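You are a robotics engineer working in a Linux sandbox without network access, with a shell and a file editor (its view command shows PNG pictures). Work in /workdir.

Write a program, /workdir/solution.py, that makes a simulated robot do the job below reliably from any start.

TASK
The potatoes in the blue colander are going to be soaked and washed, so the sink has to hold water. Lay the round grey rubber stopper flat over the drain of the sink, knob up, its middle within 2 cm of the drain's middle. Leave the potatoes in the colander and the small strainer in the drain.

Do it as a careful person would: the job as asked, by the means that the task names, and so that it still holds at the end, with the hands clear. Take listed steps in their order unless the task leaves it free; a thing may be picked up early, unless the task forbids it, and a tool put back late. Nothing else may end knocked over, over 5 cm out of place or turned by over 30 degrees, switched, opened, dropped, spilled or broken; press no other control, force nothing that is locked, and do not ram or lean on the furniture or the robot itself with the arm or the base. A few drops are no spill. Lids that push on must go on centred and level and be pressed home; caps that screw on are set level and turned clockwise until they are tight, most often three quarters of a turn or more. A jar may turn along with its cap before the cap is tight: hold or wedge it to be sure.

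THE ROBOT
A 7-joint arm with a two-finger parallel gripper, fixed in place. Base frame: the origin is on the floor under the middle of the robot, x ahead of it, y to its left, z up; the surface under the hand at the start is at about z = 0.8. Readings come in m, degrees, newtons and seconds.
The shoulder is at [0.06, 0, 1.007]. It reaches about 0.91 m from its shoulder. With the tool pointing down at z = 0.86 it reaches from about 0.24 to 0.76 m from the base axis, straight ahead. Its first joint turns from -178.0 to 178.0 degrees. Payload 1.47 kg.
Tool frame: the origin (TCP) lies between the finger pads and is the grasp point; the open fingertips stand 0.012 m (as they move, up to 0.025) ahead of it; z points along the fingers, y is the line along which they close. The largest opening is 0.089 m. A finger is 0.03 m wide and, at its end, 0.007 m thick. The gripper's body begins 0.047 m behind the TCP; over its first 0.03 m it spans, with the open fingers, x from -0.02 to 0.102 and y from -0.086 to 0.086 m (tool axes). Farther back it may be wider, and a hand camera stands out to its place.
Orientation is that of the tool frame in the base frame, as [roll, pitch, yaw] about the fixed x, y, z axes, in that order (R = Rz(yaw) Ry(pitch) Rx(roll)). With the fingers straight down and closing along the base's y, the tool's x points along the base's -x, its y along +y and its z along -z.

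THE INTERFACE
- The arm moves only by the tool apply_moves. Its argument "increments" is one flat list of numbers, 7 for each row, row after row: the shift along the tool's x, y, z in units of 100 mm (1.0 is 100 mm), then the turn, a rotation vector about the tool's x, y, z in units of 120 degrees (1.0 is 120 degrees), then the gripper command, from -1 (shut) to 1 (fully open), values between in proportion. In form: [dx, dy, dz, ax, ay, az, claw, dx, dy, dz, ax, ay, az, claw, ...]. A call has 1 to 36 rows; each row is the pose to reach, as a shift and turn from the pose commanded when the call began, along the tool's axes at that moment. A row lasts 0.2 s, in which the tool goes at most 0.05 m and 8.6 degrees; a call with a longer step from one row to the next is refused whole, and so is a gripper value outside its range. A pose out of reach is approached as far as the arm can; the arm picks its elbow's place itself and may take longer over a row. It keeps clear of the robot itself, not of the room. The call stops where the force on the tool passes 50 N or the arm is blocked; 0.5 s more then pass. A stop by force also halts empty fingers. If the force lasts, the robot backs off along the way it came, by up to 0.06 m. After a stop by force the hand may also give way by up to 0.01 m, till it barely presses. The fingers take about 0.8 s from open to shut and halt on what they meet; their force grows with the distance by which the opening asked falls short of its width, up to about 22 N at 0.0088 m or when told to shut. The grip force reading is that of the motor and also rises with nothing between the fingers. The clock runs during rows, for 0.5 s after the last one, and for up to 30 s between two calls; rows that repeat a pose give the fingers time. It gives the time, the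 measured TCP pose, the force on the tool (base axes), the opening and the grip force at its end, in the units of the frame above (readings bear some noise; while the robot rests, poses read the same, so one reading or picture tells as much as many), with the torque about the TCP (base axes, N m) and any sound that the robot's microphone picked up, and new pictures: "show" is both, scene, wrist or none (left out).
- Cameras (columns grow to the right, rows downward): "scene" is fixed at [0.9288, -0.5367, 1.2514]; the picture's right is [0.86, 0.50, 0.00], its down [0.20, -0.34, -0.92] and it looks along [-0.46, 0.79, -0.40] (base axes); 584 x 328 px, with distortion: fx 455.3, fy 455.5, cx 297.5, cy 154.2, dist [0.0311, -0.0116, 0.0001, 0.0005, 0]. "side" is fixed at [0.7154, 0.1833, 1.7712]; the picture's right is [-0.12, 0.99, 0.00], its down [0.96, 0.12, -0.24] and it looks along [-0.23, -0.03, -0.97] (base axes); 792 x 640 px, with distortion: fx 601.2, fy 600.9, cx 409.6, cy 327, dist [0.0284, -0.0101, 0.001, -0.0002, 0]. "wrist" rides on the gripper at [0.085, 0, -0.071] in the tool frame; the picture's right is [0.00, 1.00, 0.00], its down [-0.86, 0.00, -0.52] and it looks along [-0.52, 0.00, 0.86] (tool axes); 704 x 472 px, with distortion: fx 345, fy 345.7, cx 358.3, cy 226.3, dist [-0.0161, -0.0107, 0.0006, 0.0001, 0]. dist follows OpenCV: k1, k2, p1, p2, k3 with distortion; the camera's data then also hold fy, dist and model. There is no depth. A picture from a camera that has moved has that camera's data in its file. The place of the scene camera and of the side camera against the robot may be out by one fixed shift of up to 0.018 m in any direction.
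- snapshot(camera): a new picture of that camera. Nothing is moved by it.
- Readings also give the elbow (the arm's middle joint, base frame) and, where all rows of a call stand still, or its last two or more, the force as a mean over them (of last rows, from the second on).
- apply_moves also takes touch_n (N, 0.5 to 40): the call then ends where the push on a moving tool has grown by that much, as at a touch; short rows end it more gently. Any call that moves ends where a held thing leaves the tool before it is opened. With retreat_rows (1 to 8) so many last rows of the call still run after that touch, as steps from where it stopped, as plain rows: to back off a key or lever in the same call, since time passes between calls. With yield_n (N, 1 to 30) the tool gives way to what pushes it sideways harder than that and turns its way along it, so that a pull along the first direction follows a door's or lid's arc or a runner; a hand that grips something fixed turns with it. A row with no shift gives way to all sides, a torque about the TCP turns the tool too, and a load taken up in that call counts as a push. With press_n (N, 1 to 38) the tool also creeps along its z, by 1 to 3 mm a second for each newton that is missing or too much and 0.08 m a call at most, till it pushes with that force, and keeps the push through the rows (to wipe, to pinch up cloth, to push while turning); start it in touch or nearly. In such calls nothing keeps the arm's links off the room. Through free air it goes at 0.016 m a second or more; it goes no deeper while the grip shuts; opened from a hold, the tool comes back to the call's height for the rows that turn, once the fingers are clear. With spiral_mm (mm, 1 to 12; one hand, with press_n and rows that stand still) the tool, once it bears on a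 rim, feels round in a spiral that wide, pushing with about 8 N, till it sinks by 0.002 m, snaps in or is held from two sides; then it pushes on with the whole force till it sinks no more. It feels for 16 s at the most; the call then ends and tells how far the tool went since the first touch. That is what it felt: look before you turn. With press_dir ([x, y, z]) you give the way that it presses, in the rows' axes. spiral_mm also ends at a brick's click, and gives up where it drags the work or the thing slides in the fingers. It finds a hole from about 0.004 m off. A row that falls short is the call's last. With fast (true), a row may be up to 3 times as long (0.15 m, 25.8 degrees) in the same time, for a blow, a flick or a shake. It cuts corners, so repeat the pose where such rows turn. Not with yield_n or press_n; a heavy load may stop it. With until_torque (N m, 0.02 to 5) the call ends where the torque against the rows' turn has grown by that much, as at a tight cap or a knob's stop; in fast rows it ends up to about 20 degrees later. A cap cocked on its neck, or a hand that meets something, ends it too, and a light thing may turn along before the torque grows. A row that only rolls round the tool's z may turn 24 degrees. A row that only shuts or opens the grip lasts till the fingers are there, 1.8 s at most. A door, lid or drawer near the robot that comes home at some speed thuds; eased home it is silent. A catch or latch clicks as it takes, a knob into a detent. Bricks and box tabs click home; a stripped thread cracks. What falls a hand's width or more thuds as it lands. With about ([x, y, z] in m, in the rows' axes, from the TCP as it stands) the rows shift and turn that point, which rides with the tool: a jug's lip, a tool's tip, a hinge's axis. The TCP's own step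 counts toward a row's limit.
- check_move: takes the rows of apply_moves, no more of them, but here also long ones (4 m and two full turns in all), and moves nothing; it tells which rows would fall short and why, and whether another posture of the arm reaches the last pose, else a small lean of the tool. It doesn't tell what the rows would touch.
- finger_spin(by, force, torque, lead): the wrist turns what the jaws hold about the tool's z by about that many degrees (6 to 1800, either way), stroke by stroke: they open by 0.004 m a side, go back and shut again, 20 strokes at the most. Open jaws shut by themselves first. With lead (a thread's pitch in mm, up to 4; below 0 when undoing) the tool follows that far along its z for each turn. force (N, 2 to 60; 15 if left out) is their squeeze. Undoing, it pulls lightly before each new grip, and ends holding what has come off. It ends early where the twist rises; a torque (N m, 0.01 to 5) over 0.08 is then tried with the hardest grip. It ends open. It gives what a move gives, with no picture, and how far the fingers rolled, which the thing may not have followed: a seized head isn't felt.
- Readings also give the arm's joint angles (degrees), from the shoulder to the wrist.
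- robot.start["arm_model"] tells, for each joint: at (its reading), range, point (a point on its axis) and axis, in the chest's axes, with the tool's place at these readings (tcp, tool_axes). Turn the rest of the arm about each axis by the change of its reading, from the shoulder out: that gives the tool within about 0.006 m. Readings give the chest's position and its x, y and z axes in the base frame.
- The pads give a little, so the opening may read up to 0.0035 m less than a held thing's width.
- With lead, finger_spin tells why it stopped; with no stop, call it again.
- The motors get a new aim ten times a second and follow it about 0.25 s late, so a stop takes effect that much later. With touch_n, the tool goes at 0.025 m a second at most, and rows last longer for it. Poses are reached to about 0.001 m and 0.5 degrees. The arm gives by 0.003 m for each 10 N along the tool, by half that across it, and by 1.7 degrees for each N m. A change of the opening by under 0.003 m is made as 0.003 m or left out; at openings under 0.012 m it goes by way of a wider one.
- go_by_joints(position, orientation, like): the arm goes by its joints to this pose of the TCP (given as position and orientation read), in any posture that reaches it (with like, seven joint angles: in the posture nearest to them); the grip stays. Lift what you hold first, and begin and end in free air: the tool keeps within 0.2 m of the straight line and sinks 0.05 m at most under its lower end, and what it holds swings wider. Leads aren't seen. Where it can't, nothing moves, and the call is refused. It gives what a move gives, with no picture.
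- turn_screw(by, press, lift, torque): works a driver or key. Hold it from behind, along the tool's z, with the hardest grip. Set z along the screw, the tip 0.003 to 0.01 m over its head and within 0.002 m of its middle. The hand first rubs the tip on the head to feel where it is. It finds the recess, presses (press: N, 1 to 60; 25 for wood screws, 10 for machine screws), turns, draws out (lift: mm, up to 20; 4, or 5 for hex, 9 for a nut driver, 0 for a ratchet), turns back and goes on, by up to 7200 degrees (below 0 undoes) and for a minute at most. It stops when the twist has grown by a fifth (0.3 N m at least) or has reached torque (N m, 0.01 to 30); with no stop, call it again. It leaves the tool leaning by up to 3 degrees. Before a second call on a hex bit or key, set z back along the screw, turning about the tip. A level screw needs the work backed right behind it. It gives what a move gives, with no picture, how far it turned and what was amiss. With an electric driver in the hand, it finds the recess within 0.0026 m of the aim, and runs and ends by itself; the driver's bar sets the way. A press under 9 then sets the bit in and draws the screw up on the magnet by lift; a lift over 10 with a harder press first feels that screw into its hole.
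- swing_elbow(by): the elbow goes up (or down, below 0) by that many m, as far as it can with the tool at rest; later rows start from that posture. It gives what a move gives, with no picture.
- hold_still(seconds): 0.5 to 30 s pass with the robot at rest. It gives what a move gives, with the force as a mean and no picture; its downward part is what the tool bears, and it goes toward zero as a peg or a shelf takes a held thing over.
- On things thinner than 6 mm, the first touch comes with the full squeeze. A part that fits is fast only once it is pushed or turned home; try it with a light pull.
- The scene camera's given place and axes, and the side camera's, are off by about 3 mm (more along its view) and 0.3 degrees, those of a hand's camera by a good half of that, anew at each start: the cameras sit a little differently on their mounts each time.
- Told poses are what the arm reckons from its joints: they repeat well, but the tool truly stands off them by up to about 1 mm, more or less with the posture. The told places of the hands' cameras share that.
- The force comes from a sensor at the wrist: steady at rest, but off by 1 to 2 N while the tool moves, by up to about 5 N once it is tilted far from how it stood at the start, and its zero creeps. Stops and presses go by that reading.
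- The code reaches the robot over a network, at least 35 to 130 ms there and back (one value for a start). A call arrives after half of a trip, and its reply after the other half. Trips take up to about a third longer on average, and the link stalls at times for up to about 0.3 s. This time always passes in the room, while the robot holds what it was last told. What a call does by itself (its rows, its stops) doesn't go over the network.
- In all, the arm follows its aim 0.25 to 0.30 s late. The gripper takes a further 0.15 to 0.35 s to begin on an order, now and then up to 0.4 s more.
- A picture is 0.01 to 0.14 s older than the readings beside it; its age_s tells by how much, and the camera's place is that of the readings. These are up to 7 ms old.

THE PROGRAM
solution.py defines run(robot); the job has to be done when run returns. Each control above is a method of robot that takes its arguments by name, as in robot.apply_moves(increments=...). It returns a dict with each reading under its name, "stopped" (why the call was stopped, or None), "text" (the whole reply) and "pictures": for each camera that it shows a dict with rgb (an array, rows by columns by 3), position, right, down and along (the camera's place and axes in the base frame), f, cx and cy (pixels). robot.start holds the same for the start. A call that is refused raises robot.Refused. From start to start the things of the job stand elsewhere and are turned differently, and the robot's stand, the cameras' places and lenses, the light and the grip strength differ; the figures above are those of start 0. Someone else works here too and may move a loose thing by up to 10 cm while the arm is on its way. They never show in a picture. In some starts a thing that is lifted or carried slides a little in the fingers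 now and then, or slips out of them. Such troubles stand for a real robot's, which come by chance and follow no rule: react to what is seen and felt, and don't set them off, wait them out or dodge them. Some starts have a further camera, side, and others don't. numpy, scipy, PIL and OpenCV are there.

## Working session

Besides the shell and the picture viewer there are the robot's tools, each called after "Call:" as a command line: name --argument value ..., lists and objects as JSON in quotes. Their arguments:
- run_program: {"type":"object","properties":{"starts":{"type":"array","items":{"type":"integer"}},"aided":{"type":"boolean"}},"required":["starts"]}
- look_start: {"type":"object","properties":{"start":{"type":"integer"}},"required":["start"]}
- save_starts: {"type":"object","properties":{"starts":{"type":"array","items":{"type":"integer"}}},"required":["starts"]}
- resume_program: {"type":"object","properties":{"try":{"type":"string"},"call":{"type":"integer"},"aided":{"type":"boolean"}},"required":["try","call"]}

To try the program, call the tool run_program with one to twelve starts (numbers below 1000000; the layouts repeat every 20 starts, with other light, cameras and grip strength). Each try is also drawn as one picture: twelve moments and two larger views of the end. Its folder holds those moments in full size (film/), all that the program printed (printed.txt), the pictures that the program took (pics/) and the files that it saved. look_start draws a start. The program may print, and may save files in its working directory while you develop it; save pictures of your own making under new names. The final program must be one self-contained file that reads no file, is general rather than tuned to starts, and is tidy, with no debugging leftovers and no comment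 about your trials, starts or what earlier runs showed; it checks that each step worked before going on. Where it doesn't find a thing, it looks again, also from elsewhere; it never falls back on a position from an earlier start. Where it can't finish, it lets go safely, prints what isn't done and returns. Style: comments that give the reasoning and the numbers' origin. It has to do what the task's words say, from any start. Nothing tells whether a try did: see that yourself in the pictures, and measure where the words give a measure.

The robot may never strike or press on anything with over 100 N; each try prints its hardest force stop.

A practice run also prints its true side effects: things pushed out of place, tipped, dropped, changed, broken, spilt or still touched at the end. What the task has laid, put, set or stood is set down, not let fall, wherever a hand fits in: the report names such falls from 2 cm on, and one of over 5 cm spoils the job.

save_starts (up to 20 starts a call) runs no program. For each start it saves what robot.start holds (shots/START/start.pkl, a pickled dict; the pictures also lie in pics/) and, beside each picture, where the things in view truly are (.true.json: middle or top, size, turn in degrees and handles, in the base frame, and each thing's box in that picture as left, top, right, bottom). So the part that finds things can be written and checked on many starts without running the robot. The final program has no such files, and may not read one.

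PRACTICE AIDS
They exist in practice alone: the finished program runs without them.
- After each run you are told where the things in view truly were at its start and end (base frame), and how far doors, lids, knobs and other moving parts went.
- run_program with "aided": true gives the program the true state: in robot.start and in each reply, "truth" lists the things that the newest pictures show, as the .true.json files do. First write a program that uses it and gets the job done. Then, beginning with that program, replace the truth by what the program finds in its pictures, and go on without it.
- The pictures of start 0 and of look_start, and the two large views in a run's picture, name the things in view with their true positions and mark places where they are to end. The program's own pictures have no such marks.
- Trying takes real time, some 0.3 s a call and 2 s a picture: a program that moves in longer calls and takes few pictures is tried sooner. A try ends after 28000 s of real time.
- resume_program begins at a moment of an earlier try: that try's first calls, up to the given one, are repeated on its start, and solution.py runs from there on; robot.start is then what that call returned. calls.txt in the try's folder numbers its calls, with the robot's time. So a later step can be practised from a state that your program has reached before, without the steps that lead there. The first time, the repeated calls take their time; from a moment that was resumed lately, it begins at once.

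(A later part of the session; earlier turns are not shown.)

```bash
cd /workdir; cp solution.py dev/aided0.py; cat > solution.py <<'E'
"""Lay the rubber stopper over the drain of the sink.

The drain's ring and the stopper are both level circles of known size, so one wrist
picture gives the place of either. The drain lies beyond the reach of an upright hand:
the knob is therefore gripped with the hand already leaning as it has to in the sink,
and the stopper stays level all the way. Lengths are in m, angles in degrees.
"""
from collections import namedtuple

import cv2
import numpy as np
from scipy import ndimage
from scipy.spatial.transform import Rotation

UP = np.array([0.0, 0.0, 1.0])

# The robot, from its description and its arm model.
SHOULDER = np.array([0.06, 0.0, 1.007])
WRIST_BEHIND, WRIST_ASIDE = 0.247, 0.076   # wrist point from the TCP, along and across the tool
WRIST_REACH = 0.638                        # 0.649 with a straight elbow, less a margin
FINGER_HALF_WIDTH = 0.015
OPEN, AJAR, SHUT = 1.0, 0.1, -1.0          # ajar is 0.049: twice the knob's width
AJAR_TIP = 0.023                           # the fingertips' lead on the TCP when ajar

# The kitchen's and the stopper's dimensions, measured in the pictures.
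COUNTER = 0.80
SINK_DEPTH = 0.15
SINK_NEAR_WALL = 0.155                     # from the drain's middle
DRAIN_RADIUS = 0.058
DISC_RADIUS, DISC_THICKNESS = 0.057, 0.003
KNOB_RADIUS, KNOB_MIDDLE, KNOB_TOP = 0.011, 0.018, 0.023   # heights above the disc's face

CARRY_HEIGHT = COUNTER + 0.07              # TCP height: the disc passes 0.03 over the sink's rim
TOLERANCE = 0.010                          # half of what the task allows; the rest is for the camera
ATTEMPTS = 8

Circle = namedtuple("Circle", "centre support clutter")


class Setback(Exception):
    """A step didn't work; the job goes on from a fresh look."""


# ---------------------------------------------------------------- seeing

class View:
    """A wrist picture that can be read at points of the room."""

    def __init__(self, picture, tcp, axes, gap):
        self.cam = picture
        self.origin = np.array(picture["position"], float)
        self.axes = np.array([picture[k] for k in ("right", "down", "along")], float)
        # In a logarithmic picture an edge is as strong in dim light as in bright light.
        rgb = np.asarray(picture["rgb"], np.float32)
        self.image = np.log(cv2.GaussianBlur(rgb, (0, 0), 0.8) + 20.0)
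        # Blank out each finger and its linkage: outlines in the tool's y and z from the pad's face.
        self.free = np.ones(rgb.shape[:2], np.float32)
        tip = 0.013 + 0.011 * min(1.0, (0.089 - gap) / 0.04)
        finger = ((-0.001, tip), (0.009, tip), (0.016, -0.03), (-0.001, -0.03))
        linkage = ((0.0, -0.02), (0.03, -0.02), (0.05, -0.06), (-0.02, -0.06))
        for side in (-1, 1):
            for outline in (finger, linkage):
                corners = np.array([(x, side * (gap / 2 + y), z)
                                    for y, z in outline for x in (-0.018, 0.018)])
                hull = cv2.convexHull(self.project(tcp + corners @ axes.T).astype(np.int32))
                cv2.fillConvexPoly(self.free, hull, 0.0)

    def project(self, points):
        local = (points - self.origin) @ self.axes.T
        depth = np.maximum(local[..., 2], 1e-3)
        # The lens model holds only near the picture, whose corners lie at about 1.1.
        x, y = (np.clip(local[..., k] / depth, -1.5, 1.5) for k in (0, 1))
        k1, k2, p1, p2, k3 = self.cam["dist"]
        r2 = x * x + y * y
        gain = 1 + r2 * (k1 + r2 * (k2 + r2 * k3))
        u = x * gain + 2 * p1 * x * y + p2 * (r2 + 2 * x * x)
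        v = y * gain + 2 * p2 * x * y + p1 * (r2 + 2 * y * y)
        return np.stack([self.cam["cx"] + self.cam["f"] * u, self.cam["cy"] + self.cam["fy"] * v], -1)

    def sample(self, points):
        """The colours at a grid of points, and which of the points are in sight."""
        pixels = self.project(points).astype(np.float32)
        values = cv2.remap(self.image, pixels, None, cv2.INTER_LINEAR, borderMode=cv2.BORDER_REPLICATE)
        return values, cv2.remap(self.free, pixels, None, cv2.INTER_LINEAR) > 0.99

    def at_level(self, point, level):
        """Where the line of sight through a point meets a level."""
        return self.origin + (point - self.origin) * (level - self.origin[2]) / (point[2] - self.origin[2])


def circle_candidates(view, level, radii, count):
    """The likeliest middles of circles at a level, from a plan view of that level."""
    cell = 0.002
    half = min(0.6, 1.3 * (view.origin[2] - level) + 0.06)   # what the camera covers
    span = np.arange(-half, half, cell)
    x, y = np.meshgrid(view.origin[0] + span, view.origin[1] + span)
    plan, seen = view.sample(np.dstack([x, y, np.full_like(x, level)]))
    plan = cv2.GaussianBlur(plan, (0, 0), 0.7)
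    gx, gy = (cv2.Sobel(plan, cv2.CV_32F, *order, scale=1 / 8) for order in ((1, 0), (0, 1)))
    # Grey on steel may be lighter or darker than its ground, so only an edge's direction
    # counts (as a doubled angle), and any edge above the grain (0.008) counts alike.
    weight = cv2.erode(seen.astype(np.float32), np.ones((5, 5))) / ((gx * gx + gy * gy).mean(2) + 0.008 ** 2)
    cos2, sin2 = (gx * gx - gy * gy).mean(2) * weight, (2 * gx * gy).mean(2) * weight
    score = np.zeros(x.shape, np.float32)
    for radius in radii:
        n = int(radius / cell) + 4
        j, i = np.mgrid[-n:n + 1, -n:n + 1]
        ring = np.exp(-0.5 * (np.hypot(i, j) - radius / cell) ** 2)
        ring /= ring.sum()
        angle = 2 * np.arctan2(j, i)
        score = np.maximum(score, cv2.filter2D(cos2, -1, ring * np.cos(angle))
                           + cv2.filter2D(sin2, -1, ring * np.sin(angle)))
    middles = []
    for _ in range(count):
        best = np.unravel_index(score.argmax(), score.shape)
        middles.append(np.array([x[best], y[best], level]))
        score[np.hypot(x - x[best], y - y[best]) < 0.03] = 0
    return middles


def fit_once(view, centre, radius, smooth_side, slack):
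    """Fit a level circle to the edges met along 72 spokes from a rough middle."""
    pixel = np.linalg.norm(centre - view.origin) / view.cam["f"]
    step = pixel / 2
    radii = np.arange(0, radius + 2.5 * slack + 0.012, step)
    angles = np.radians(np.arange(360))
    spokes = np.stack([np.cos(angles), np.sin(angles), np.zeros(360)], -1)
    values, seen = view.sample(centre + radii[:, None, None] * spokes)
    values = ndimage.gaussian_filter1d(values, 2.0, axis=1, mode="wrap")[:, ::5]
    seen = ndimage.minimum_filter(seen, 7, mode=("nearest", "wrap"))[:, ::5]
    spokes = spokes[::5, :2]
    columns = np.arange(len(spokes))

    # An edge is a crest of the slope that stands out from the grain (0.004 a pixel) and from
    # the band, 3 pixels off, on the side where the picture has to be smooth.
    slope = 2 * np.sqrt((ndimage.gaussian_filter1d(values, 1.2, axis=0, order=1) ** 2).mean(2))
    band = max(4, int(0.1 * radius / step))
    beside = ndimage.shift(ndimage.uniform_filter1d(slope, band, axis=0),
                           (-smooth_side * (band // 2 + 6), 0), order=0, mode="nearest")
    crest = slope >= ndimage.maximum_filter1d(slope, 3, axis=0)
    edge = seen * crest * slope ** 2 / (slope ** 2 + 0.004 ** 2 + (2.5 * beside) ** 2)

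    def crossings(circles):
        across = circles[:, :2] @ np.array([-spokes[:, 1], spokes[:, 0]])
        reach = circles[:, :2] @ spokes.T + np.sqrt(np.maximum(circles[:, 2:] ** 2 - across ** 2, 0))
        return np.clip(np.rint(reach / step).astype(int), 4, len(radii) - 5)

    # Try every circle (x, y, radius) within the slack, then settle the best by least squares.
    shifts = np.arange(-slack, slack + 1e-9, max(pixel, slack / 12))
    trials = np.stack(np.meshgrid(shifts, shifts, radius + shifts), -1).reshape(-1, 3)
    widened = ndimage.gaussian_filter1d(ndimage.maximum_filter1d(edge, 3, axis=0), 1.0, axis=0)
    circle = trials[widened[crossings(trials), columns].mean(1).argmax()]
    for _ in range(3):
        near = crossings(circle[None]) + np.arange(-4, 5)[:, None]
        peak = near[edge[near, columns].argmax(0), columns]
        arms = radii[peak, None] * spokes - circle[:2]
        miss = np.linalg.norm(arms, axis=1) - circle[2]
        weight = edge[peak, columns] / (1 + (miss / pixel) ** 2)
        design = np.column_stack([arms / circle[2], np.ones(len(arms))])
        change = np.linalg.lstsq(design * weight[:, None], miss * weight, rcond=None)[0]
        circle = circle + np.clip(change, -pixel, pixel)

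    # Up to 40 % of the rim may be hidden without counting against it.
    hits = np.sum((edge[peak, columns] > 0.35) & (np.abs(miss) < 1.5 * pixel))
    support = hits / max(seen[peak, columns].sum(), 0.6 * len(spokes))
    inside = seen & (radii[:, None] > 0.45 * radii[peak]) & (radii[:, None] < 0.85 * radii[peak])
    clutter = slope[inside].mean() if inside.any() else 0.0
    # The size at which the circle shows tells how far along the line of sight it lies.
    sight = centre + [circle[0], circle[1], 0.0] - view.origin
    return Circle(view.origin + sight * radius / max(circle[2], radius / 2), support, clutter)


def fit_circle(view, centre, radius, smooth_side, slack):
    """A level circle of this radius whose inside (-1) or outside (+1) is smooth: its middle,
    the share of its rim that shows as an edge, and the mean slope of the picture within it."""
    rough = fit_once(view, centre, radius, smooth_side, slack)
    return fit_once(view, rough.centre, radius, smooth_side, slack / 3)


def see_drain(view, level):
    """The drain's middle, or None: a ring in the smooth floor, with the strainer's clutter inside."""
    fits = [fit_circle(view, middle, DRAIN_RADIUS, +1, 0.012)
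            for middle in circle_candidates(view, level, np.arange(0.044, 0.068, 0.002), 2)]
    # A strainer's clutter is near 0.08, a plain surface's under 0.01.
    fits = [f for f in fits if f.support > 0.55 and f.clutter > 0.03 and abs(f.centre[2] - level) < 0.06]
    return max(fits, key=lambda f: f.support).centre if fits else None


def see_stopper(view, ground):
    """The middle of the stopper's upper face, or None: a plain disc on that ground, knob up."""
    level = ground + DISC_THICKNESS
    best, best_score = None, 0.0
    for middle in circle_candidates(view, level, DISC_RADIUS + np.array([-0.002, 0.0, 0.002, 0.004]), 5):
        disc = fit_circle(view, middle, DISC_RADIUS, -1, 0.006)
        if disc.support < 0.55 or disc.clutter > 0.02 or abs(disc.centre[2] - level) > 0.025:
            continue
        top = disc.centre + KNOB_TOP * UP
        knob = fit_circle(view, top, KNOB_RADIUS, -1, 0.004)
        askew = np.linalg.norm(view.at_level(knob.centre, top[2]) - top)
        if knob.support > 0.5 and askew < 0.007 and disc.support + knob.support > best_score:
            best, best_score = disc.centre, disc.support + knob.support
    return best


# ---------------------------------------------------------------- moving

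def bearing(point):
    return np.degrees(np.arctan2(point[1] - SHOULDER[1], point[0] - SHOULDER[0]))


def direction(heading):
    return np.array([np.cos(np.radians(heading)), np.sin(np.radians(heading)), 0.0])


def apart(a, b):
    """The level distance between two points."""
    return float(np.linalg.norm((a - b)[:2]))


def hand_axes(heading, lean):
    """A hand whose fingertips lean towards the heading. The camera is on that side too, so
    it rises with the lean and looks nearly straight down, and the fingers close level."""
    cos, sin = np.cos(np.radians(lean)), np.sin(np.radians(lean))
    x, z = direction(heading) * cos + UP * sin, direction(heading) * sin - UP * cos
    return np.column_stack([x, np.cross(z, x), z])


def grip_point(stopper, axes):
    """The TCP at which the lower corner of the ajar fingers meets the disc, the knob midway on the pads."""
    sin, cos = axes[2, 0], -axes[2, 2]
    height = AJAR_TIP * cos + FINGER_HALF_WIDTH * sin
    return stopper + KNOB_MIDDLE * UP - axes[:, 2] * (height - KNOB_MIDDLE) / cos


def lean_to_reach(point):
    """The least lean that reaches a stopper there. From 20 on, the camera looks well down on
    the work; over 30, the wrist would come down onto the counter."""
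    for lean in range(20, 31):
        axes = hand_axes(bearing(point), lean)
        wrist = grip_point(point, axes) - WRIST_BEHIND * axes[:, 2] - WRIST_ASIDE * axes[:, 0]
        if np.linalg.norm(wrist - SHOULDER) < WRIST_REACH:
            break
    return lean


class Arm:
    """The robot, moved by poses in the base frame."""

    def __init__(self, robot):
        self.robot = robot
        self.reading = robot.start
        self.claw = OPEN

    @property
    def tcp(self):
        return np.array(self.reading["position"], float)

    @property
    def axes(self):
        return Rotation.from_euler("xyz", self.reading["orientation"], degrees=True).as_matrix()

    @property
    def holding(self):
        # The knob, 0.023 wide, squashes to about 0.016; empty fingers shut to nothing.
        return self.claw == SHUT and 0.008 < self.reading["finger_gap"] < 0.030

    def look(self):
        picture = self.robot.snapshot(camera="wrist")["pictures"]["wrist"]
        return View(picture, self.tcp, self.axes, self.reading["finger_gap"])

    def _line(self, goal, axes, step, rest, **options):
        """One call along a straight line; of a long line, as much as a call holds."""
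        shift = self.axes.T @ (goal - self.tcp)
        turn = Rotation.from_matrix(self.axes.T @ axes).as_rotvec(degrees=True)
        count = int(max(1, np.ceil(np.linalg.norm(shift) / step), np.ceil(np.linalg.norm(turn) / 7.0)))
        shares = ([k / count for k in range(1, count + 1)] + [1.0] * rest)[:36]
        rows = [[*(shift * share / 0.1), *(turn * share / 120.0), self.claw] for share in shares]
        self.reading = self.robot.apply_moves(increments=np.ravel(rows).tolist(), **options)
        return shares[-1] == 1.0

    def move(self, goal, axes=None, step=0.035):
        """Go through free air, and make sure of arriving."""
        axes = self.axes if axes is None else axes
        for _ in range(3):
            whole = self._line(goal, axes, step, 1)
            if self.reading["stopped"]:
                raise Setback("a move was stopped: " + str(self.reading["stopped"]))
            if whole and np.linalg.norm(self.tcp - goal) < 0.004:
                return
        raise Setback("a pose is out of reach")

    def feel_down(self, depth, force):
        """Sink slowly by at most this depth; tell whether something bore the hand up."""
        self._line(self.tcp - depth * UP, self.axes, 0.002, 1, touch_n=force)
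        return bool(self.reading["stopped"])

    def set_claw(self, claw):
        self.claw = claw
        self._line(self.tcp, self.axes, 1.0, 4)

    def unfold(self, goal, axes):
        """Go to a high pose with the elbow on top, where it stays clear of everything on the counter."""
        self.move(np.array([*self.tcp[:2], max(self.tcp[2], COUNTER + 0.35)]))
        angles = Rotation.from_matrix(axes).as_euler("xyz", degrees=True)
        try:
            self.reading = self.robot.go_by_joints(position=goal.tolist(), orientation=angles.tolist(),
                                                   like=[float(bearing(goal)), 0, 0, 90, 0, 90, 0])
        except self.robot.Refused:
            self.move(goal, axes)


# ---------------------------------------------------------------- the job

class Job:
    def __init__(self, robot):
        self.arm = Arm(robot)
        self.drain = None
        self.lean = 24

    # The drain

    def find_drain(self):
        """Look down along the far half of the counter, then confirm from right above the drain."""
        arm = self.arm
        start = np.array([0.49, 0.15, COUNTER + 0.40])
        arm.unfold(start, hand_axes(bearing(start), 0))
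        # At x = 0.65 and 0.22 over the counter the hand is above the colander and short of the tap.
        for y in (0.15, 0.32, 0.0, -0.2, 0.15):
            post = np.array([0.65 - 0.2 * abs(y - 0.15), y, COUNTER + 0.22])
            arm.move(post, hand_axes(bearing(post), self.lean))
            rough = see_drain(arm.look(), COUNTER - SINK_DEPTH)
            if rough is None:
                continue
            arm.move(self.gate(rough), hand_axes(bearing(rough), self.lean))
            close = see_drain(arm.look(), rough[2])
            if close is not None and apart(close, rough) < 0.015:
                self.drain = close
                self.lean = lean_to_reach(close)
                return
            arm.move(post)
        raise Setback("the drain was not found")

    @staticmethod
    def gate(drain):
        """Where the hand enters and leaves the sink: the disc is well past the near rim,
        and the camera stays under and short of the spout (0.24 over the counter)."""
        return np.array([*(drain - 0.04 * direction(bearing(drain)))[:2], CARRY_HEIGHT])

    def in_sink(self, point):
        return point[0] > self.drain[0] - SINK_NEAR_WALL

    def outward(self):
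        return hand_axes(bearing(self.drain), self.lean)

    def porch(self, height):
        """A point on the way to the drain, over the bare counter: the hand is turned on this
        side of it, away from the colander and the tap."""
        point = self.drain - (SINK_NEAR_WALL + 0.10) * direction(bearing(self.drain))
        return np.array([*point[:2], height])

    def travel(self, goal, axes):
        """Take the empty hand anywhere, by way of the gate and the porch where the sink's rim lies between."""
        arm = self.arm
        if self.in_sink(arm.tcp) != self.in_sink(goal):
            if arm.tcp[2] < CARRY_HEIGHT - 0.01:
                self.rise()
            arm.move(self.porch(COUNTER + 0.16), self.outward())
        arm.move(goal, axes)

    def rise(self):
        """Draw the fingers off upwards and out of the sink."""
        arm = self.arm
        arm.move(arm.tcp + 0.03 * UP, step=0.015)
        if self.in_sink(arm.tcp):
            arm.move(self.gate(self.drain), self.outward())
        elif arm.tcp[2] < COUNTER + 0.16:
            arm.move(np.array([*arm.tcp[:2], COUNTER + 0.16]))

    # The stopper

    def gripping_axes(self, stopper):
        if self.in_sink(stopper):
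            return hand_axes(bearing(stopper), max(self.lean, lean_to_reach(stopper)))
        # Near the base the arm can't fold enough to lean the hand outwards; the stopper
        # is round, so there the hand leans to the side and is swung round on the way.
        swing = -110 if apart(stopper, SHOULDER) < 0.47 else 0
        return hand_axes(bearing(stopper) + swing, self.lean)

    def spot(self):
        """The stopper as seen from where the hand is, on the counter or in the sink, or None."""
        view = self.arm.look()
        for ground in (COUNTER, self.drain[2]):
            if view.origin[2] > ground + 0.08:
                stopper = see_stopper(view, ground)
                if stopper is not None and (ground == COUNTER or self.in_sink(stopper)):
                    return stopper
        return None

    def find_stopper(self, nearby):
        """Look from here if it should be near, then over the counter and into the sink from several places."""
        stopper = self.spot() if nearby else None
        high = [np.array([x, y, COUNTER + z]) for x, y, z in
                ((0.49, 0.15, 0.40), (0.42, 0.35, 0.34), (0.45, -0.08, 0.36), (0.40, 0.15, 0.28))]
        posts = [(point, hand_axes(bearing(point), 5)) for point in high]
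        posts.insert(1, (self.gate(self.drain), self.outward()))
        posts.insert(2, (self.porch(COUNTER + 0.22) + [0.08, 0.0, 0.0], self.outward()))
        for post in posts:
            if stopper is not None:
                break
            self.travel(*post)
            stopper = self.spot()
        if stopper is None:
            raise Setback("the stopper was not found knob up")
        return stopper

    def pick(self, stopper):
        """Grip the knob. Returns where the stopper's middle is from the TCP, in the tool's axes."""
        arm = self.arm
        if self.in_sink(stopper):
            self.travel(self.gate(self.drain), self.outward())
        else:
            self.travel(np.array([*stopper[:2], COUNTER + 0.17]), self.gripping_axes(stopper))
        stopper = self.sight()
        axes = self.gripping_axes(stopper)

        # Hover with the fingertips over the knob until the stopper is seen where it was aimed for.
        arm.claw = AJAR
        for _ in range(5):
            arm.move(grip_point(stopper, axes) + (KNOB_TOP + 0.017) * UP, axes)
            aimed, stopper = stopper, self.sight()
            if apart(stopper, aimed) < 0.004:
                break
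        else:
            raise Setback("the stopper didn't lie still")

        arm.move(grip_point(stopper, axes) + 0.014 * UP, axes, step=0.015)
        touched = arm.feel_down(0.026, 3.0)
        if not touched or arm.tcp[2] > grip_point(stopper, axes)[2] + 0.011:
            raise Setback("the fingers didn't come down on the disc")
        # Shutting pushes the fingertips 0.002 further out; they should stay just off the disc.
        arm.move(arm.tcp + 0.003 * UP)
        aimed, stopper = stopper, self.sight()
        if apart(stopper, aimed) > 0.007:
            raise Setback("the knob isn't between the fingers")
        arm.set_claw(SHUT)
        if not arm.holding:
            raise Setback("the fingers missed the knob")
        # The fingers draw the knob into their middle.
        return arm.axes.T @ (stopper - arm.tcp) * [1, 0, 1]

    def sight(self):
        stopper = self.spot()
        if stopper is None:
            raise Setback("the stopper is out of sight")
        return stopper

    def carry(self, goal, axes=None, step=0.02):
        self.arm.move(goal, axes, step)
        if not self.arm.holding:
            raise Setback("the stopper slipped out")

    def lay(self, offset):
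        """Carry the stopper low to the drain, set it down by touch and let go."""
        arm = self.arm
        axes = hand_axes(bearing(self.drain), np.degrees(np.arcsin(arm.axes[2, 0])))
        if self.in_sink(arm.tcp):
            self.carry(arm.tcp + 0.025 * UP, step=0.01)
        else:
            self.carry(np.array([*arm.tcp[:2], max(CARRY_HEIGHT, arm.tcp[2] + 0.02)]), step=0.01)
            self.carry(self.porch(CARRY_HEIGHT), axes)
            self.carry(self.gate(self.drain), axes)
        seat = self.drain + DISC_THICKNESS * UP - axes @ offset
        self.carry(seat + 0.025 * UP, axes)
        touched = arm.feel_down(0.045, 4.0)
        if not arm.holding:
            raise Setback("the stopper slipped out")
        if not touched:
            raise Setback("the stopper met no floor")
        arm.set_claw(AJAR)
        self.rise()
        arm.set_claw(OPEN)

    def recover(self):
        """After a setback: set down what is held, and lift the open hand clear."""
        arm = self.arm
        if arm.holding:
            for _ in range(4):
                if arm.feel_down(0.06, 4.0):
                    break
        arm.set_claw(AJAR)
        self.rise()
        arm.set_claw(OPEN)

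    def do(self):
        """Returns None when the stopper is seen lying on the drain, else what is amiss."""
        self.find_drain()
        trouble, nearby = None, False
        for _ in range(ATTEMPTS):
            try:
                self.lay(self.pick(self.find_stopper(nearby)))
                stopper = self.sight()
                miss, height = apart(stopper, self.drain), stopper[2] - DISC_THICKNESS - self.drain[2]
                if miss < TOLERANCE and abs(height) < 0.012:
                    print(f"The stopper lies on the drain, {miss * 1000:.0f} mm off its middle.")
                    return None
                trouble = f"the stopper lies {miss * 1000:.0f} mm off the drain's middle, {height * 1000:.0f} mm up"
            except Setback as setback:
                trouble = str(setback)
                self.recover()
            print("Trying again:", trouble)
            nearby = True
        return trouble


def run(robot):
    job = Job(robot)
    try:
        trouble = job.do()
    except (Setback, robot.Refused) as error:
        trouble = str(error)
    if trouble:
        print("Not done, the drain isn't covered:", trouble)
E
cp solution.py dev/main.py
cat > dev/shim.py <<'E'


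# ---- development shim
import pickle as _pk
_run = run
def run(robot):
    log=open('log.txt','w'); shots=[]; T={}
    def tr(x):
        t=x.get('truth')
        if t:
            for a in (t['things'] if isinstance(t,dict) else t): T[a['name']]=a
    tr(robot.start)
    ol,ok,osp=Arm._line,Arm.look,Job.spot
    r=lambda v:np.round(v,4).tolist()
    def line(s,goal,axes,step,rest,**o):
        w=ol(s,goal,axes,step,rest,**o);x=s.reading;tr(x)
        print('t%.0f'%x['t'],'mv',r(goal),r(s.tcp),'F',x['contact_force'],'gap',x['finger_gap'],'q',[round(q) for q in x['joint angles']],o or '',(x['stopped'] or '')[:70],file=log,flush=True)
        return w
    def look(s):
        x=s.robot.snapshot(camera='wrist');tr(x);p=x['pictures']['wrist']
        shots.append(('%d'%len(shots),p,dict(T),s.reading['position'],s.reading['orientation'],s.reading['finger_gap']))
        st=T.get('sink stopper',{})
        print('  look',len(shots)-1,st.get('centre'),'tilt',st.get('tilt'),file=log,flush=True)
        return View(p,s.tcp,s.axes,s.reading['finger_gap'])
    def spot(s):
        v=osp(s);print('  spot',None if v is None else r(v),'drain',r(s.drain),file=log,flush=True);return v
    Arm._line,Arm.look,Job.spot=line,look,spot
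    try: _run(robot)
    finally:
        _pk.dump(shots,open('shots.pkl','wb'));Arm._line,Arm.look,Job.spot=ol,ok,osp
E
cat dev/main.py dev/shim.py > solution.py; python3 -c "import solution"
```

```text
(no output)
```

Call:
run_program --starts '[2,3,5,6,9,10,11,12]' --aided true

```text
start 2: the program ran to its end; ended at 53 s after 30 calls; force stops 0; side effects: none; picture: runs/004_start2/film.png
truly, at the start (base frame, m): sink stopper middle [0.303, 0.112, 0.813], turned 86.0 degrees; sink top [0.811, 0.164, 0.65], turned -90.0 degrees; potato middle [0.611, -0.187, 0.831], turned -90.0 degrees; blue colander middle [0.651, -0.246, 0.86], turned -90.0 degrees; potato middle [0.584, -0.27, 0.827], turned -90.0 degrees; potato middle [0.702, -0.186, 0.826], turned -89.0 degrees; potato middle [0.654, -0.322, 0.83], turned -90.0 degrees; potato middle [0.722, -0.273, 0.832], turned -90.0 degrees
truly, at the end (base frame, m): sink stopper middle [0.804, 0.179, 0.663], turned -175.0 degrees; sink top [0.811, 0.164, 0.65], turned -90.0 degrees; tap lever middle [0.915, 0.327, 0.852], turned to 0.0 degrees (shut 0.0, open 28.0); mixer ring middle [0.924, 0.341, 0.843], turned to 12.0 degrees (shut 60.0, open -30.0); strainer bail middle [0.825, 0.177, 0.638], turned to -0.0 degrees (shut 0.0, open 180.0); chilli stalk middle [0.789, 0.271, 0.651], turned -128.0 degrees; carrot scrap middle [0.804, 0.176, 0.622], turned -163.0 degrees; potato peel middle [0.799, 0.195, 0.622], turned -163.0 degrees; onion scrap middle [0.807, 0.159, 0.622], turned -167.0 degrees; potato peel middle [0.79, 0.165, 0.619], turned 125.0 degrees; leek scrap middle [0.803, 0.178, 0.619], turned 128.0 degrees; onion scrap middle [0.789, 0.185, 0.616], turned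 59.0 degrees; potato peel middle [0.788, 0.303, 0.651], turned -40.0 degrees; garlic scrap middle [0.804, 0.176, 0.616], turned 62.0 degrees; onion scrap middle [0.819, 0.188, 0.619], turned 122.0 degrees; potato peel middle [0.819, 0.167, 0.616], turned 57.0 degrees
truly, parts that move: tap spout turns from -35 (shut) to 35 (open) degrees: 0 at the start, 0 to 0 on the way, 0 at the end; tap lever turns from 0 (shut) to 28 (open) degrees: 0 at the start, 0 to 0 on the way, 0 at the end; mixer ring turns from 60 (shut) to -30 (open) degrees: 12 at the start, 12 to 12 on the way, 12 at the end; strainer bail turns from 0 (shut) to 180 (open) degrees: -0 at the start, -0 to -0 on the way, -0 at the end
The stopper lies on the drain, 3 mm off its middle.

start 3: the program ran to its end; ended at 50 s after 28 calls; force stops 0; side effects: none; picture: runs/004_start3/film.png
truly, at the start (base frame, m): sink stopper middle [0.342, 0.1, 0.813], turned -90.0 degrees; sink top [0.811, 0.164, 0.65], turned -90.0 degrees
truly, at the end (base frame, m): sink stopper middle [0.804, 0.179, 0.663], turned 14.0 degrees; sink top [0.811, 0.164, 0.65], turned -90.0 degrees; tap lever middle [0.915, 0.327, 0.852], turned to 0.0 degrees (shut 0.0, open 28.0); mixer ring middle [0.924, 0.341, 0.843], turned to 12.0 degrees (shut 60.0, open -30.0); strainer bail middle [0.825, 0.177, 0.638], turned to -0.0 degrees (shut 0.0, open 180.0); chilli stalk middle [0.789, 0.271, 0.651], turned -128.0 degrees; potato peel middle [0.788, 0.303, 0.651], turned -40.0 degrees; drain strainer middle [0.804, 0.177, 0.619], turned -90.0 degrees; herb scrap middle [0.747, 0.339, 0.651], turned -80.0 degrees; scouring sponge middle [1.04, 0.095, 0.815]; tap spout middle [0.926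, 0.342, 1.039], turned to 0.0 degrees (shut -35.0, open 35.0); dish soap jug middle [1.073, 0.252, 0.928], turned -87.0 degrees; wrapped straw middle [0.915, 0.48, 0.811], turned -91.0 degrees; glass oil jug middle [1.051, -0.041, 0.884], turned -78.0 degrees; potato middle [0.702, -0.186, 0.826], turned -89.0 degrees; jug top middle [1.029, -0.046, 0.942], turned -78.0 degrees
truly, parts that move: tap spout turns from -35 (shut) to 35 (open) degrees: 0 at the start, 0 to 0 on the way, 0 at the end; tap lever turns from 0 (shut) to 28 (open) degrees: 0 at the start, 0 to 0 on the way, 0 at the end; mixer ring turns from 60 (shut) to -30 (open) degrees: 12 at the start, 12 to 12 on the way, 12 at the end; strainer bail turns from 0 (shut) to 180 (open) degrees: -0 at the start, -0 to -0 on the way, -0 at the end
The stopper lies on the drain, 2 mm off its middle.

start 5: the program ran to its end; ended at 61 s after 37 calls; force stops 0; side effects: none; picture: runs/004_start5/film.png
truly, at the start (base frame, m): sink stopper middle [0.395, 0.274, 0.813], turned -92.0 degrees; sink top [0.811, 0.114, 0.65], turned -90.0 degrees; potato middle [0.611, -0.237, 0.831], turned -90.0 degrees; potato middle [0.702, -0.236, 0.826], turned -89.0 degrees; blue colander middle [0.651, -0.296, 0.86], turned -90.0 degrees; potato middle [0.584, -0.32, 0.827], turned -90.0 degrees
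truly, at the end (base frame, m): sink stopper middle [0.801, 0.126, 0.663], turned -32.0 degrees; sink top [0.811, 0.114, 0.65], turned -90.0 degrees; tap lever middle [0.915, 0.277, 0.852], turned to 0.0 degrees (shut 0.0, open 28.0); mixer ring middle [0.924, 0.291, 0.843], turned to 12.0 degrees (shut 60.0, open -30.0); strainer bail middle [0.825, 0.127, 0.638], turned to -0.0 degrees (shut 0.0, open 180.0); chilli stalk middle [0.789, 0.221, 0.651], turned -128.0 degrees; carrot scrap middle [0.804, 0.126, 0.622], turned -163.0 degrees; potato peel middle [0.799, 0.145, 0.622], turned -163.0 degrees; potato peel middle [0.79, 0.115, 0.619], turned 125.0 degrees; onion scrap middle [0.807, 0.109, 0.622], turned -167.0 degrees; leek scrap middle [0.803, 0.128, 0.619], turned 128.0 degrees; onion scrap middle [0.789, 0.135, 0.616], turned 59.0 degrees; potato peel middle [0.788, 0.253, 0.651], turned -40.0 degrees; garlic scrap middle [0.804, 0.126, 0.616], turned 62.0 degrees; onion scrap middle [0.819, 0.138, 0.619], turned 122.0 degrees; potato peel middle [0.819, 0.117, 0.616], turned 57.0 degrees
truly, parts that move: tap spout turns from -35 (shut) to 35 (open) degrees: 0 at the start, 0 to 0 on the way, 0 at the end; tap lever turns from 0 (shut) to 28 (open) degrees: 0 at the start, 0 to 0 on the way, 0 at the end; mixer ring turns from 60 (shut) to -30 (open) degrees: 12 at the start, 12 to 12 on the way, 12 at the end; strainer bail turns from 0 (shut) to 180 (open) degrees: -0 at the start, -0 to -0 on the way, -0 at the end
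Trying again: the stopper is out of sight
The stopper lies on the drain, 1 mm off its middle.

start 6: the program ran to its end; ended at 93 s after 53 calls; force stops 0; side effects: none; picture: runs/004_start6/film.png
truly, at the start (base frame, m): sink stopper middle [0.377, 0.144, 0.813], turned 91.0 degrees; sink top [0.811, 0.164, 0.65], turned -90.0 degrees
truly, at the end (base frame, m): sink stopper middle [0.802, 0.177, 0.663], turned 159.0 degrees; sink top [0.811, 0.164, 0.65], turned -90.0 degrees; tap lever middle [0.915, 0.327, 0.852], turned to 0.0 degrees (shut 0.0, open 28.0); mixer ring middle [0.924, 0.341, 0.843], turned to 12.0 degrees (shut 60.0, open -30.0); strainer bail middle [0.825, 0.177, 0.638], turned to -0.0 degrees (shut 0.0, open 180.0); chilli stalk middle [0.789, 0.271, 0.651], turned -128.0 degrees; carrot scrap middle [0.804, 0.176, 0.622], turned -163.0 degrees; potato peel middle [0.799, 0.195, 0.622], turned -163.0 degrees; onion scrap middle [0.807, 0.159, 0.622], turned -167.0 degrees; potato peel middle [0.79, 0.165, 0.619], turned 125.0 degrees; leek scrap middle [0.803, 0.178, 0.619], turned 128.0 degrees; onion scrap middle [0.789, 0.185, 0.616], turned 59.0 degrees; garlic scrap middle [0.804, 0.176, 0.616], turned 62.0 degrees; onion scrap middle [0.819, 0.188, 0.619], turned 122.0 degrees; potato peel middle [0.788, 0.303, 0.651], turned -40.0 degrees; potato peel middle [0.819, 0.167, 0.616], turned 57.0 degrees
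truly, parts that move: tap spout turns from -35 (shut) to 35 (open) degrees: 0 at the start, 0 to 0 on the way, 0 at the end; tap lever turns from 0 (shut) to 28 (open) degrees: 0 at the start, 0 to 0 on the way, 0 at the end; mixer ring turns from 60 (shut) to -30 (open) degrees: 12 at the start, 12 to 12 on the way, 12 at the end; strainer bail turns from 0 (shut) to 180 (open) degrees: -0 at the start, -0 to -0 on the way, -0 at the end
Trying again: a move was stopped: stopped in row 15: the held thing left the tool; the commanded pose is now the measured one
Trying again: the stopper is out of sight
The stopper lies on the drain, 0 mm off its middle.

start 9: the program ran to its end; ended at 52 s after 28 calls; force stops 0; side effects: none; picture: runs/004_start9/film.png
truly, at the start (base frame, m): sink stopper middle [0.372, 0.29, 0.813], turned 91.0 degrees; sink top [0.811, 0.164, 0.65], turned -90.0 degrees; potato middle [0.611, -0.187, 0.831], turned -90.0 degrees; potato middle [0.584, -0.27, 0.827], turned -90.0 degrees; blue colander middle [0.651, -0.246, 0.86], turned -90.0 degrees; potato middle [0.702, -0.186, 0.826], turned -89.0 degrees; potato middle [0.654, -0.322, 0.83], turned -90.0 degrees; potato middle [0.722, -0.273, 0.832], turned -90.0 degrees
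truly, at the end (base frame, m): sink stopper middle [0.805, 0.175, 0.663], turned 173.0 degrees; sink top [0.811, 0.164, 0.65], turned -90.0 degrees; strainer bail middle [0.825, 0.177, 0.638], turned to -0.0 degrees (shut 0.0, open 180.0); chilli stalk middle [0.789, 0.271, 0.651], turned -128.0 degrees; carrot scrap middle [0.804, 0.176, 0.622], turned -163.0 degrees; onion scrap middle [0.807, 0.159, 0.622], turned -167.0 degrees; potato peel middle [0.79, 0.165, 0.619], turned 125.0 degrees; leek scrap middle [0.803, 0.178, 0.619], turned 128.0 degrees; garlic scrap middle [0.804, 0.176, 0.616], turned 62.0 degrees; onion scrap middle [0.819, 0.188, 0.619], turned 122.0 degrees; potato peel middle [0.788, 0.303, 0.651], turned -40.0 degrees; potato peel middle [0.819, 0.167, 0.616], turned 57.0 degrees; onion scrap middle [0.802, 0.161, 0.613], turned -12.0 degrees; drain strainer middle [0.804, 0.177, 0.619], turned -90.0 degrees; herb scrap middle [0.747, 0.339, 0.651], turned -80.0 degrees; scouring sponge middle [1.04, 0.095, 0.815]
truly, parts that move: strainer bail turns from 0 (shut) to 180 (open) degrees: -0 at the start, -0 to -0 on the way, -0 at the end; left sink cupboard door turns from 0 (shut) to 108 (open) degrees: 0 at the start, 0 to 0 on the way, 0 at the end
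The stopper lies on the drain, 1 mm off its middle.

start 10: the program ran to its end; ended at 51 s after 28 calls; force stops 0; side effects: none; picture: runs/004_start10/film.png
truly, at the start (base frame, m): sink stopper middle [0.425, 0.191, 0.813], turned -88.0 degrees; sink top [0.811, 0.114, 0.65], turned -90.0 degrees; bottle cap middle [0.616, 0.591, 0.917], turned -30.0 degrees; sesame oil bottle middle [0.616, 0.591, 0.87], turned -30.0 degrees; bottle cap middle [0.671, 0.549, 0.954], turned -20.0 degrees; vinegar bottle middle [0.671, 0.549, 0.88], turned -20.0 degrees; bottle cap middle [0.663, 0.606, 0.93], turned -50.0 degrees; chilli oil bottle middle [0.663, 0.606, 0.877], turned -50.0 degrees; jar lid middle [0.638, 0.678, 0.902], turned -90.0 degrees; bottle cap middle [0.731, 0.563, 0.981], turned 2.0 degrees; pepper jar middle [0.638, 0.678, 0.863], turned -90.0 degrees; bottle cap middle [0.711, 0.631, 1.035], turned -10.0 degrees; oyster sauce bottle middle [0.731, 0.563, 0.897], turned 2.0 degrees; soy sauce bottle middle [0.711, 0.631, 0.93], turned -10.0 degrees; turntable tray middle [0.691, 0.628, 0.82], turned to -0.0 degrees (shut 0.0, open 360.0)
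truly, at the end (base frame, m): sink stopper middle [0.804, 0.125, 0.663], turned 4.0 degrees; sink top [0.811, 0.114, 0.65], turned -90.0 degrees; tap lever middle [0.915, 0.277, 0.852], turned to 0.0 degrees (shut 0.0, open 28.0); mixer ring middle [0.924, 0.291, 0.843], turned to 12.0 degrees (shut 60.0, open -30.0); strainer bail middle [0.825, 0.127, 0.638], turned to -0.0 degrees (shut 0.0, open 180.0); chilli stalk middle [0.789, 0.221, 0.651], turned -128.0 degrees; carrot scrap middle [0.804, 0.126, 0.622], turned -163.0 degrees; potato peel middle [0.799, 0.145, 0.622], turned -163.0 degrees; onion scrap middle [0.807, 0.109, 0.622], turned -167.0 degrees; potato peel middle [0.79, 0.115, 0.619], turned 125.0 degrees; leek scrap middle [0.803, 0.128, 0.619], turned 128.0 degrees; onion scrap middle [0.789, 0.135, 0.616], turned 59.0 degrees; garlic scrap middle [0.804, 0.126, 0.616], turned 62.0 degrees; onion scrap middle [0.819, 0.138, 0.619], turned 122.0 degrees; potato peel middle [0.788, 0.253, 0.651], turned -40.0 degrees; potato peel middle [0.819, 0.117, 0.616], turned 57.0 degrees
truly, parts that move: turntable tray turns from 0 (shut) to 360 (open) degrees: -0 at the start, -0 to -0 on the way, -0 at the end; tap spout turns from -35 (shut) to 35 (open) degrees: 0 at the start, 0 to 0 on the way, 0 at the end; tap lever turns from 0 (shut) to 28 (open) degrees: 0 at the start, 0 to 0 on the way, 0 at the end; mixer ring turns from 60 (shut) to -30 (open) degrees: 12 at the start, 12 to 12 on the way, 12 at the end; strainer bail turns from 0 (shut) to 180 (open) degrees: -0 at the start, -0 to -0 on the way, -0 at the end
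The stopper lies on the drain, 2 mm off its middle.

start 11: the program ran to its end; ended at 50 s after 28 calls; force stops 0; side effects: none; picture: runs/004_start11/film.png
truly, at the start (base frame, m): sink stopper middle [0.331, 0.274, 0.813], turned 88.0 degrees; sink top [0.811, 0.164, 0.65], turned -90.0 degrees; potato middle [0.611, -0.187, 0.831], turned -90.0 degrees; potato middle [0.584, -0.27, 0.827], turned -90.0 degrees; blue colander middle [0.651, -0.246, 0.86], turned -90.0 degrees; potato middle [0.702, -0.186, 0.826], turned -89.0 degrees; potato middle [0.654, -0.322, 0.83], turned -90.0 degrees; potato middle [0.722, -0.273, 0.832], turned -90.0 degrees
truly, at the end (base frame, m): sink stopper middle [0.804, 0.177, 0.663], turned 166.0 degrees; sink top [0.811, 0.164, 0.65], turned -90.0 degrees; tap lever middle [0.915, 0.327, 0.852], turned to 0.0 degrees (shut 0.0, open 28.0); mixer ring middle [0.924, 0.341, 0.843], turned to 12.0 degrees (shut 60.0, open -30.0); strainer bail middle [0.825, 0.177, 0.638], turned to -0.0 degrees (shut 0.0, open 180.0); chilli stalk middle [0.789, 0.271, 0.651], turned -128.0 degrees; carrot scrap middle [0.804, 0.176, 0.622], turned -163.0 degrees; potato peel middle [0.799, 0.195, 0.622], turned -163.0 degrees; onion scrap middle [0.807, 0.159, 0.622], turned -167.0 degrees; potato peel middle [0.79, 0.165, 0.619], turned 125.0 degrees; leek scrap middle [0.803, 0.178, 0.619], turned 128.0 degrees; garlic scrap middle [0.804, 0.176, 0.616], turned 62.0 degrees; onion scrap middle [0.819, 0.188, 0.619], turned 122.0 degrees; potato peel middle [0.788, 0.303, 0.651], turned -40.0 degrees; potato peel middle [0.819, 0.167, 0.616], turned 57.0 degrees; onion scrap middle [0.802, 0.161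, 0.613], turned -12.0 degrees
truly, parts that move: tap spout turns from -35 (shut) to 35 (open) degrees: 0 at the start, 0 to 0 on the way, 0 at the end; tap lever turns from 0 (shut) to 28 (open) degrees: 0 at the start, 0 to 0 on the way, 0 at the end; mixer ring turns from 60 (shut) to -30 (open) degrees: 12 at the start, 12 to 12 on the way, 12 at the end; strainer bail turns from 0 (shut) to 180 (open) degrees: -0 at the start, -0 to -0 on the way, -0 at the end; left sink cupboard door turns from 0 (shut) to 108 (open) degrees: 0 at the start, 0 to 0 on the way, 0 at the end
The stopper lies on the drain, 0 mm off its middle.

start 12: the program ran to its end; ended at 51 s after 28 calls; force stops 0; side effects: none; picture: runs/004_start12/film.png
truly, at the start (base frame, m): sink stopper middle [0.338, 0.152, 0.813], turned -93.0 degrees; sink top [0.811, 0.214, 0.65], turned -90.0 degrees
truly, at the end (base frame, m): sink stopper middle [0.801, 0.228, 0.663], turned 7.0 degrees; sink top [0.811, 0.214, 0.65], turned -90.0 degrees; tap lever middle [0.915, 0.377, 0.852], turned to 0.0 degrees (shut 0.0, open 28.0); mixer ring middle [0.924, 0.391, 0.843], turned to 12.0 degrees (shut 60.0, open -30.0); strainer bail middle [0.825, 0.227, 0.638], turned to -0.0 degrees (shut 0.0, open 180.0); chilli stalk middle [0.789, 0.321, 0.651], turned -128.0 degrees; carrot scrap middle [0.804, 0.226, 0.622], turned -163.0 degrees; onion scrap middle [0.807, 0.209, 0.622], turned -167.0 degrees; potato peel middle [0.799, 0.245, 0.622], turned -163.0 degrees; potato peel middle [0.79, 0.215, 0.619], turned 125.0 degrees; leek scrap middle [0.803, 0.228, 0.619], turned 128.0 degrees; onion scrap middle [0.789, 0.235, 0.616], turned 59.0 degrees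; garlic scrap middle [0.804, 0.226, 0.616], turned 62.0 degrees; onion scrap middle [0.819, 0.238, 0.619], turned 122.0 degrees; potato peel middle [0.788, 0.353, 0.651], turned -40.0 degrees; potato peel middle [0.819, 0.217, 0.616], turned 57.0 degrees
truly, parts that move: tap spout turns from -35 (shut) to 35 (open) degrees: 0 at the start, 0 to 0 on the way, 0 at the end; tap lever turns from 0 (shut) to 28 (open) degrees: 0 at the start, 0 to 0 on the way, 0 at the end; mixer ring turns from 60 (shut) to -30 (open) degrees: 12 at the start, 12 to 12 on the way, 12 at the end; strainer bail turns from 0 (shut) to 180 (open) degrees: -0 at the start, -0 to -0 on the way, -0 at the end; left oil jug flap turns from 0 (shut) to 70 (open) degrees: -0 at the start, -0 to -0 on the way, -0 at the end; right sink cupboard door turns from 0 (shut) to 108 (open) degrees: 0 at the start, 0 to 0 on the way, 0 at the end
The stopper lies on the drain, 1 mm off its middle.
```

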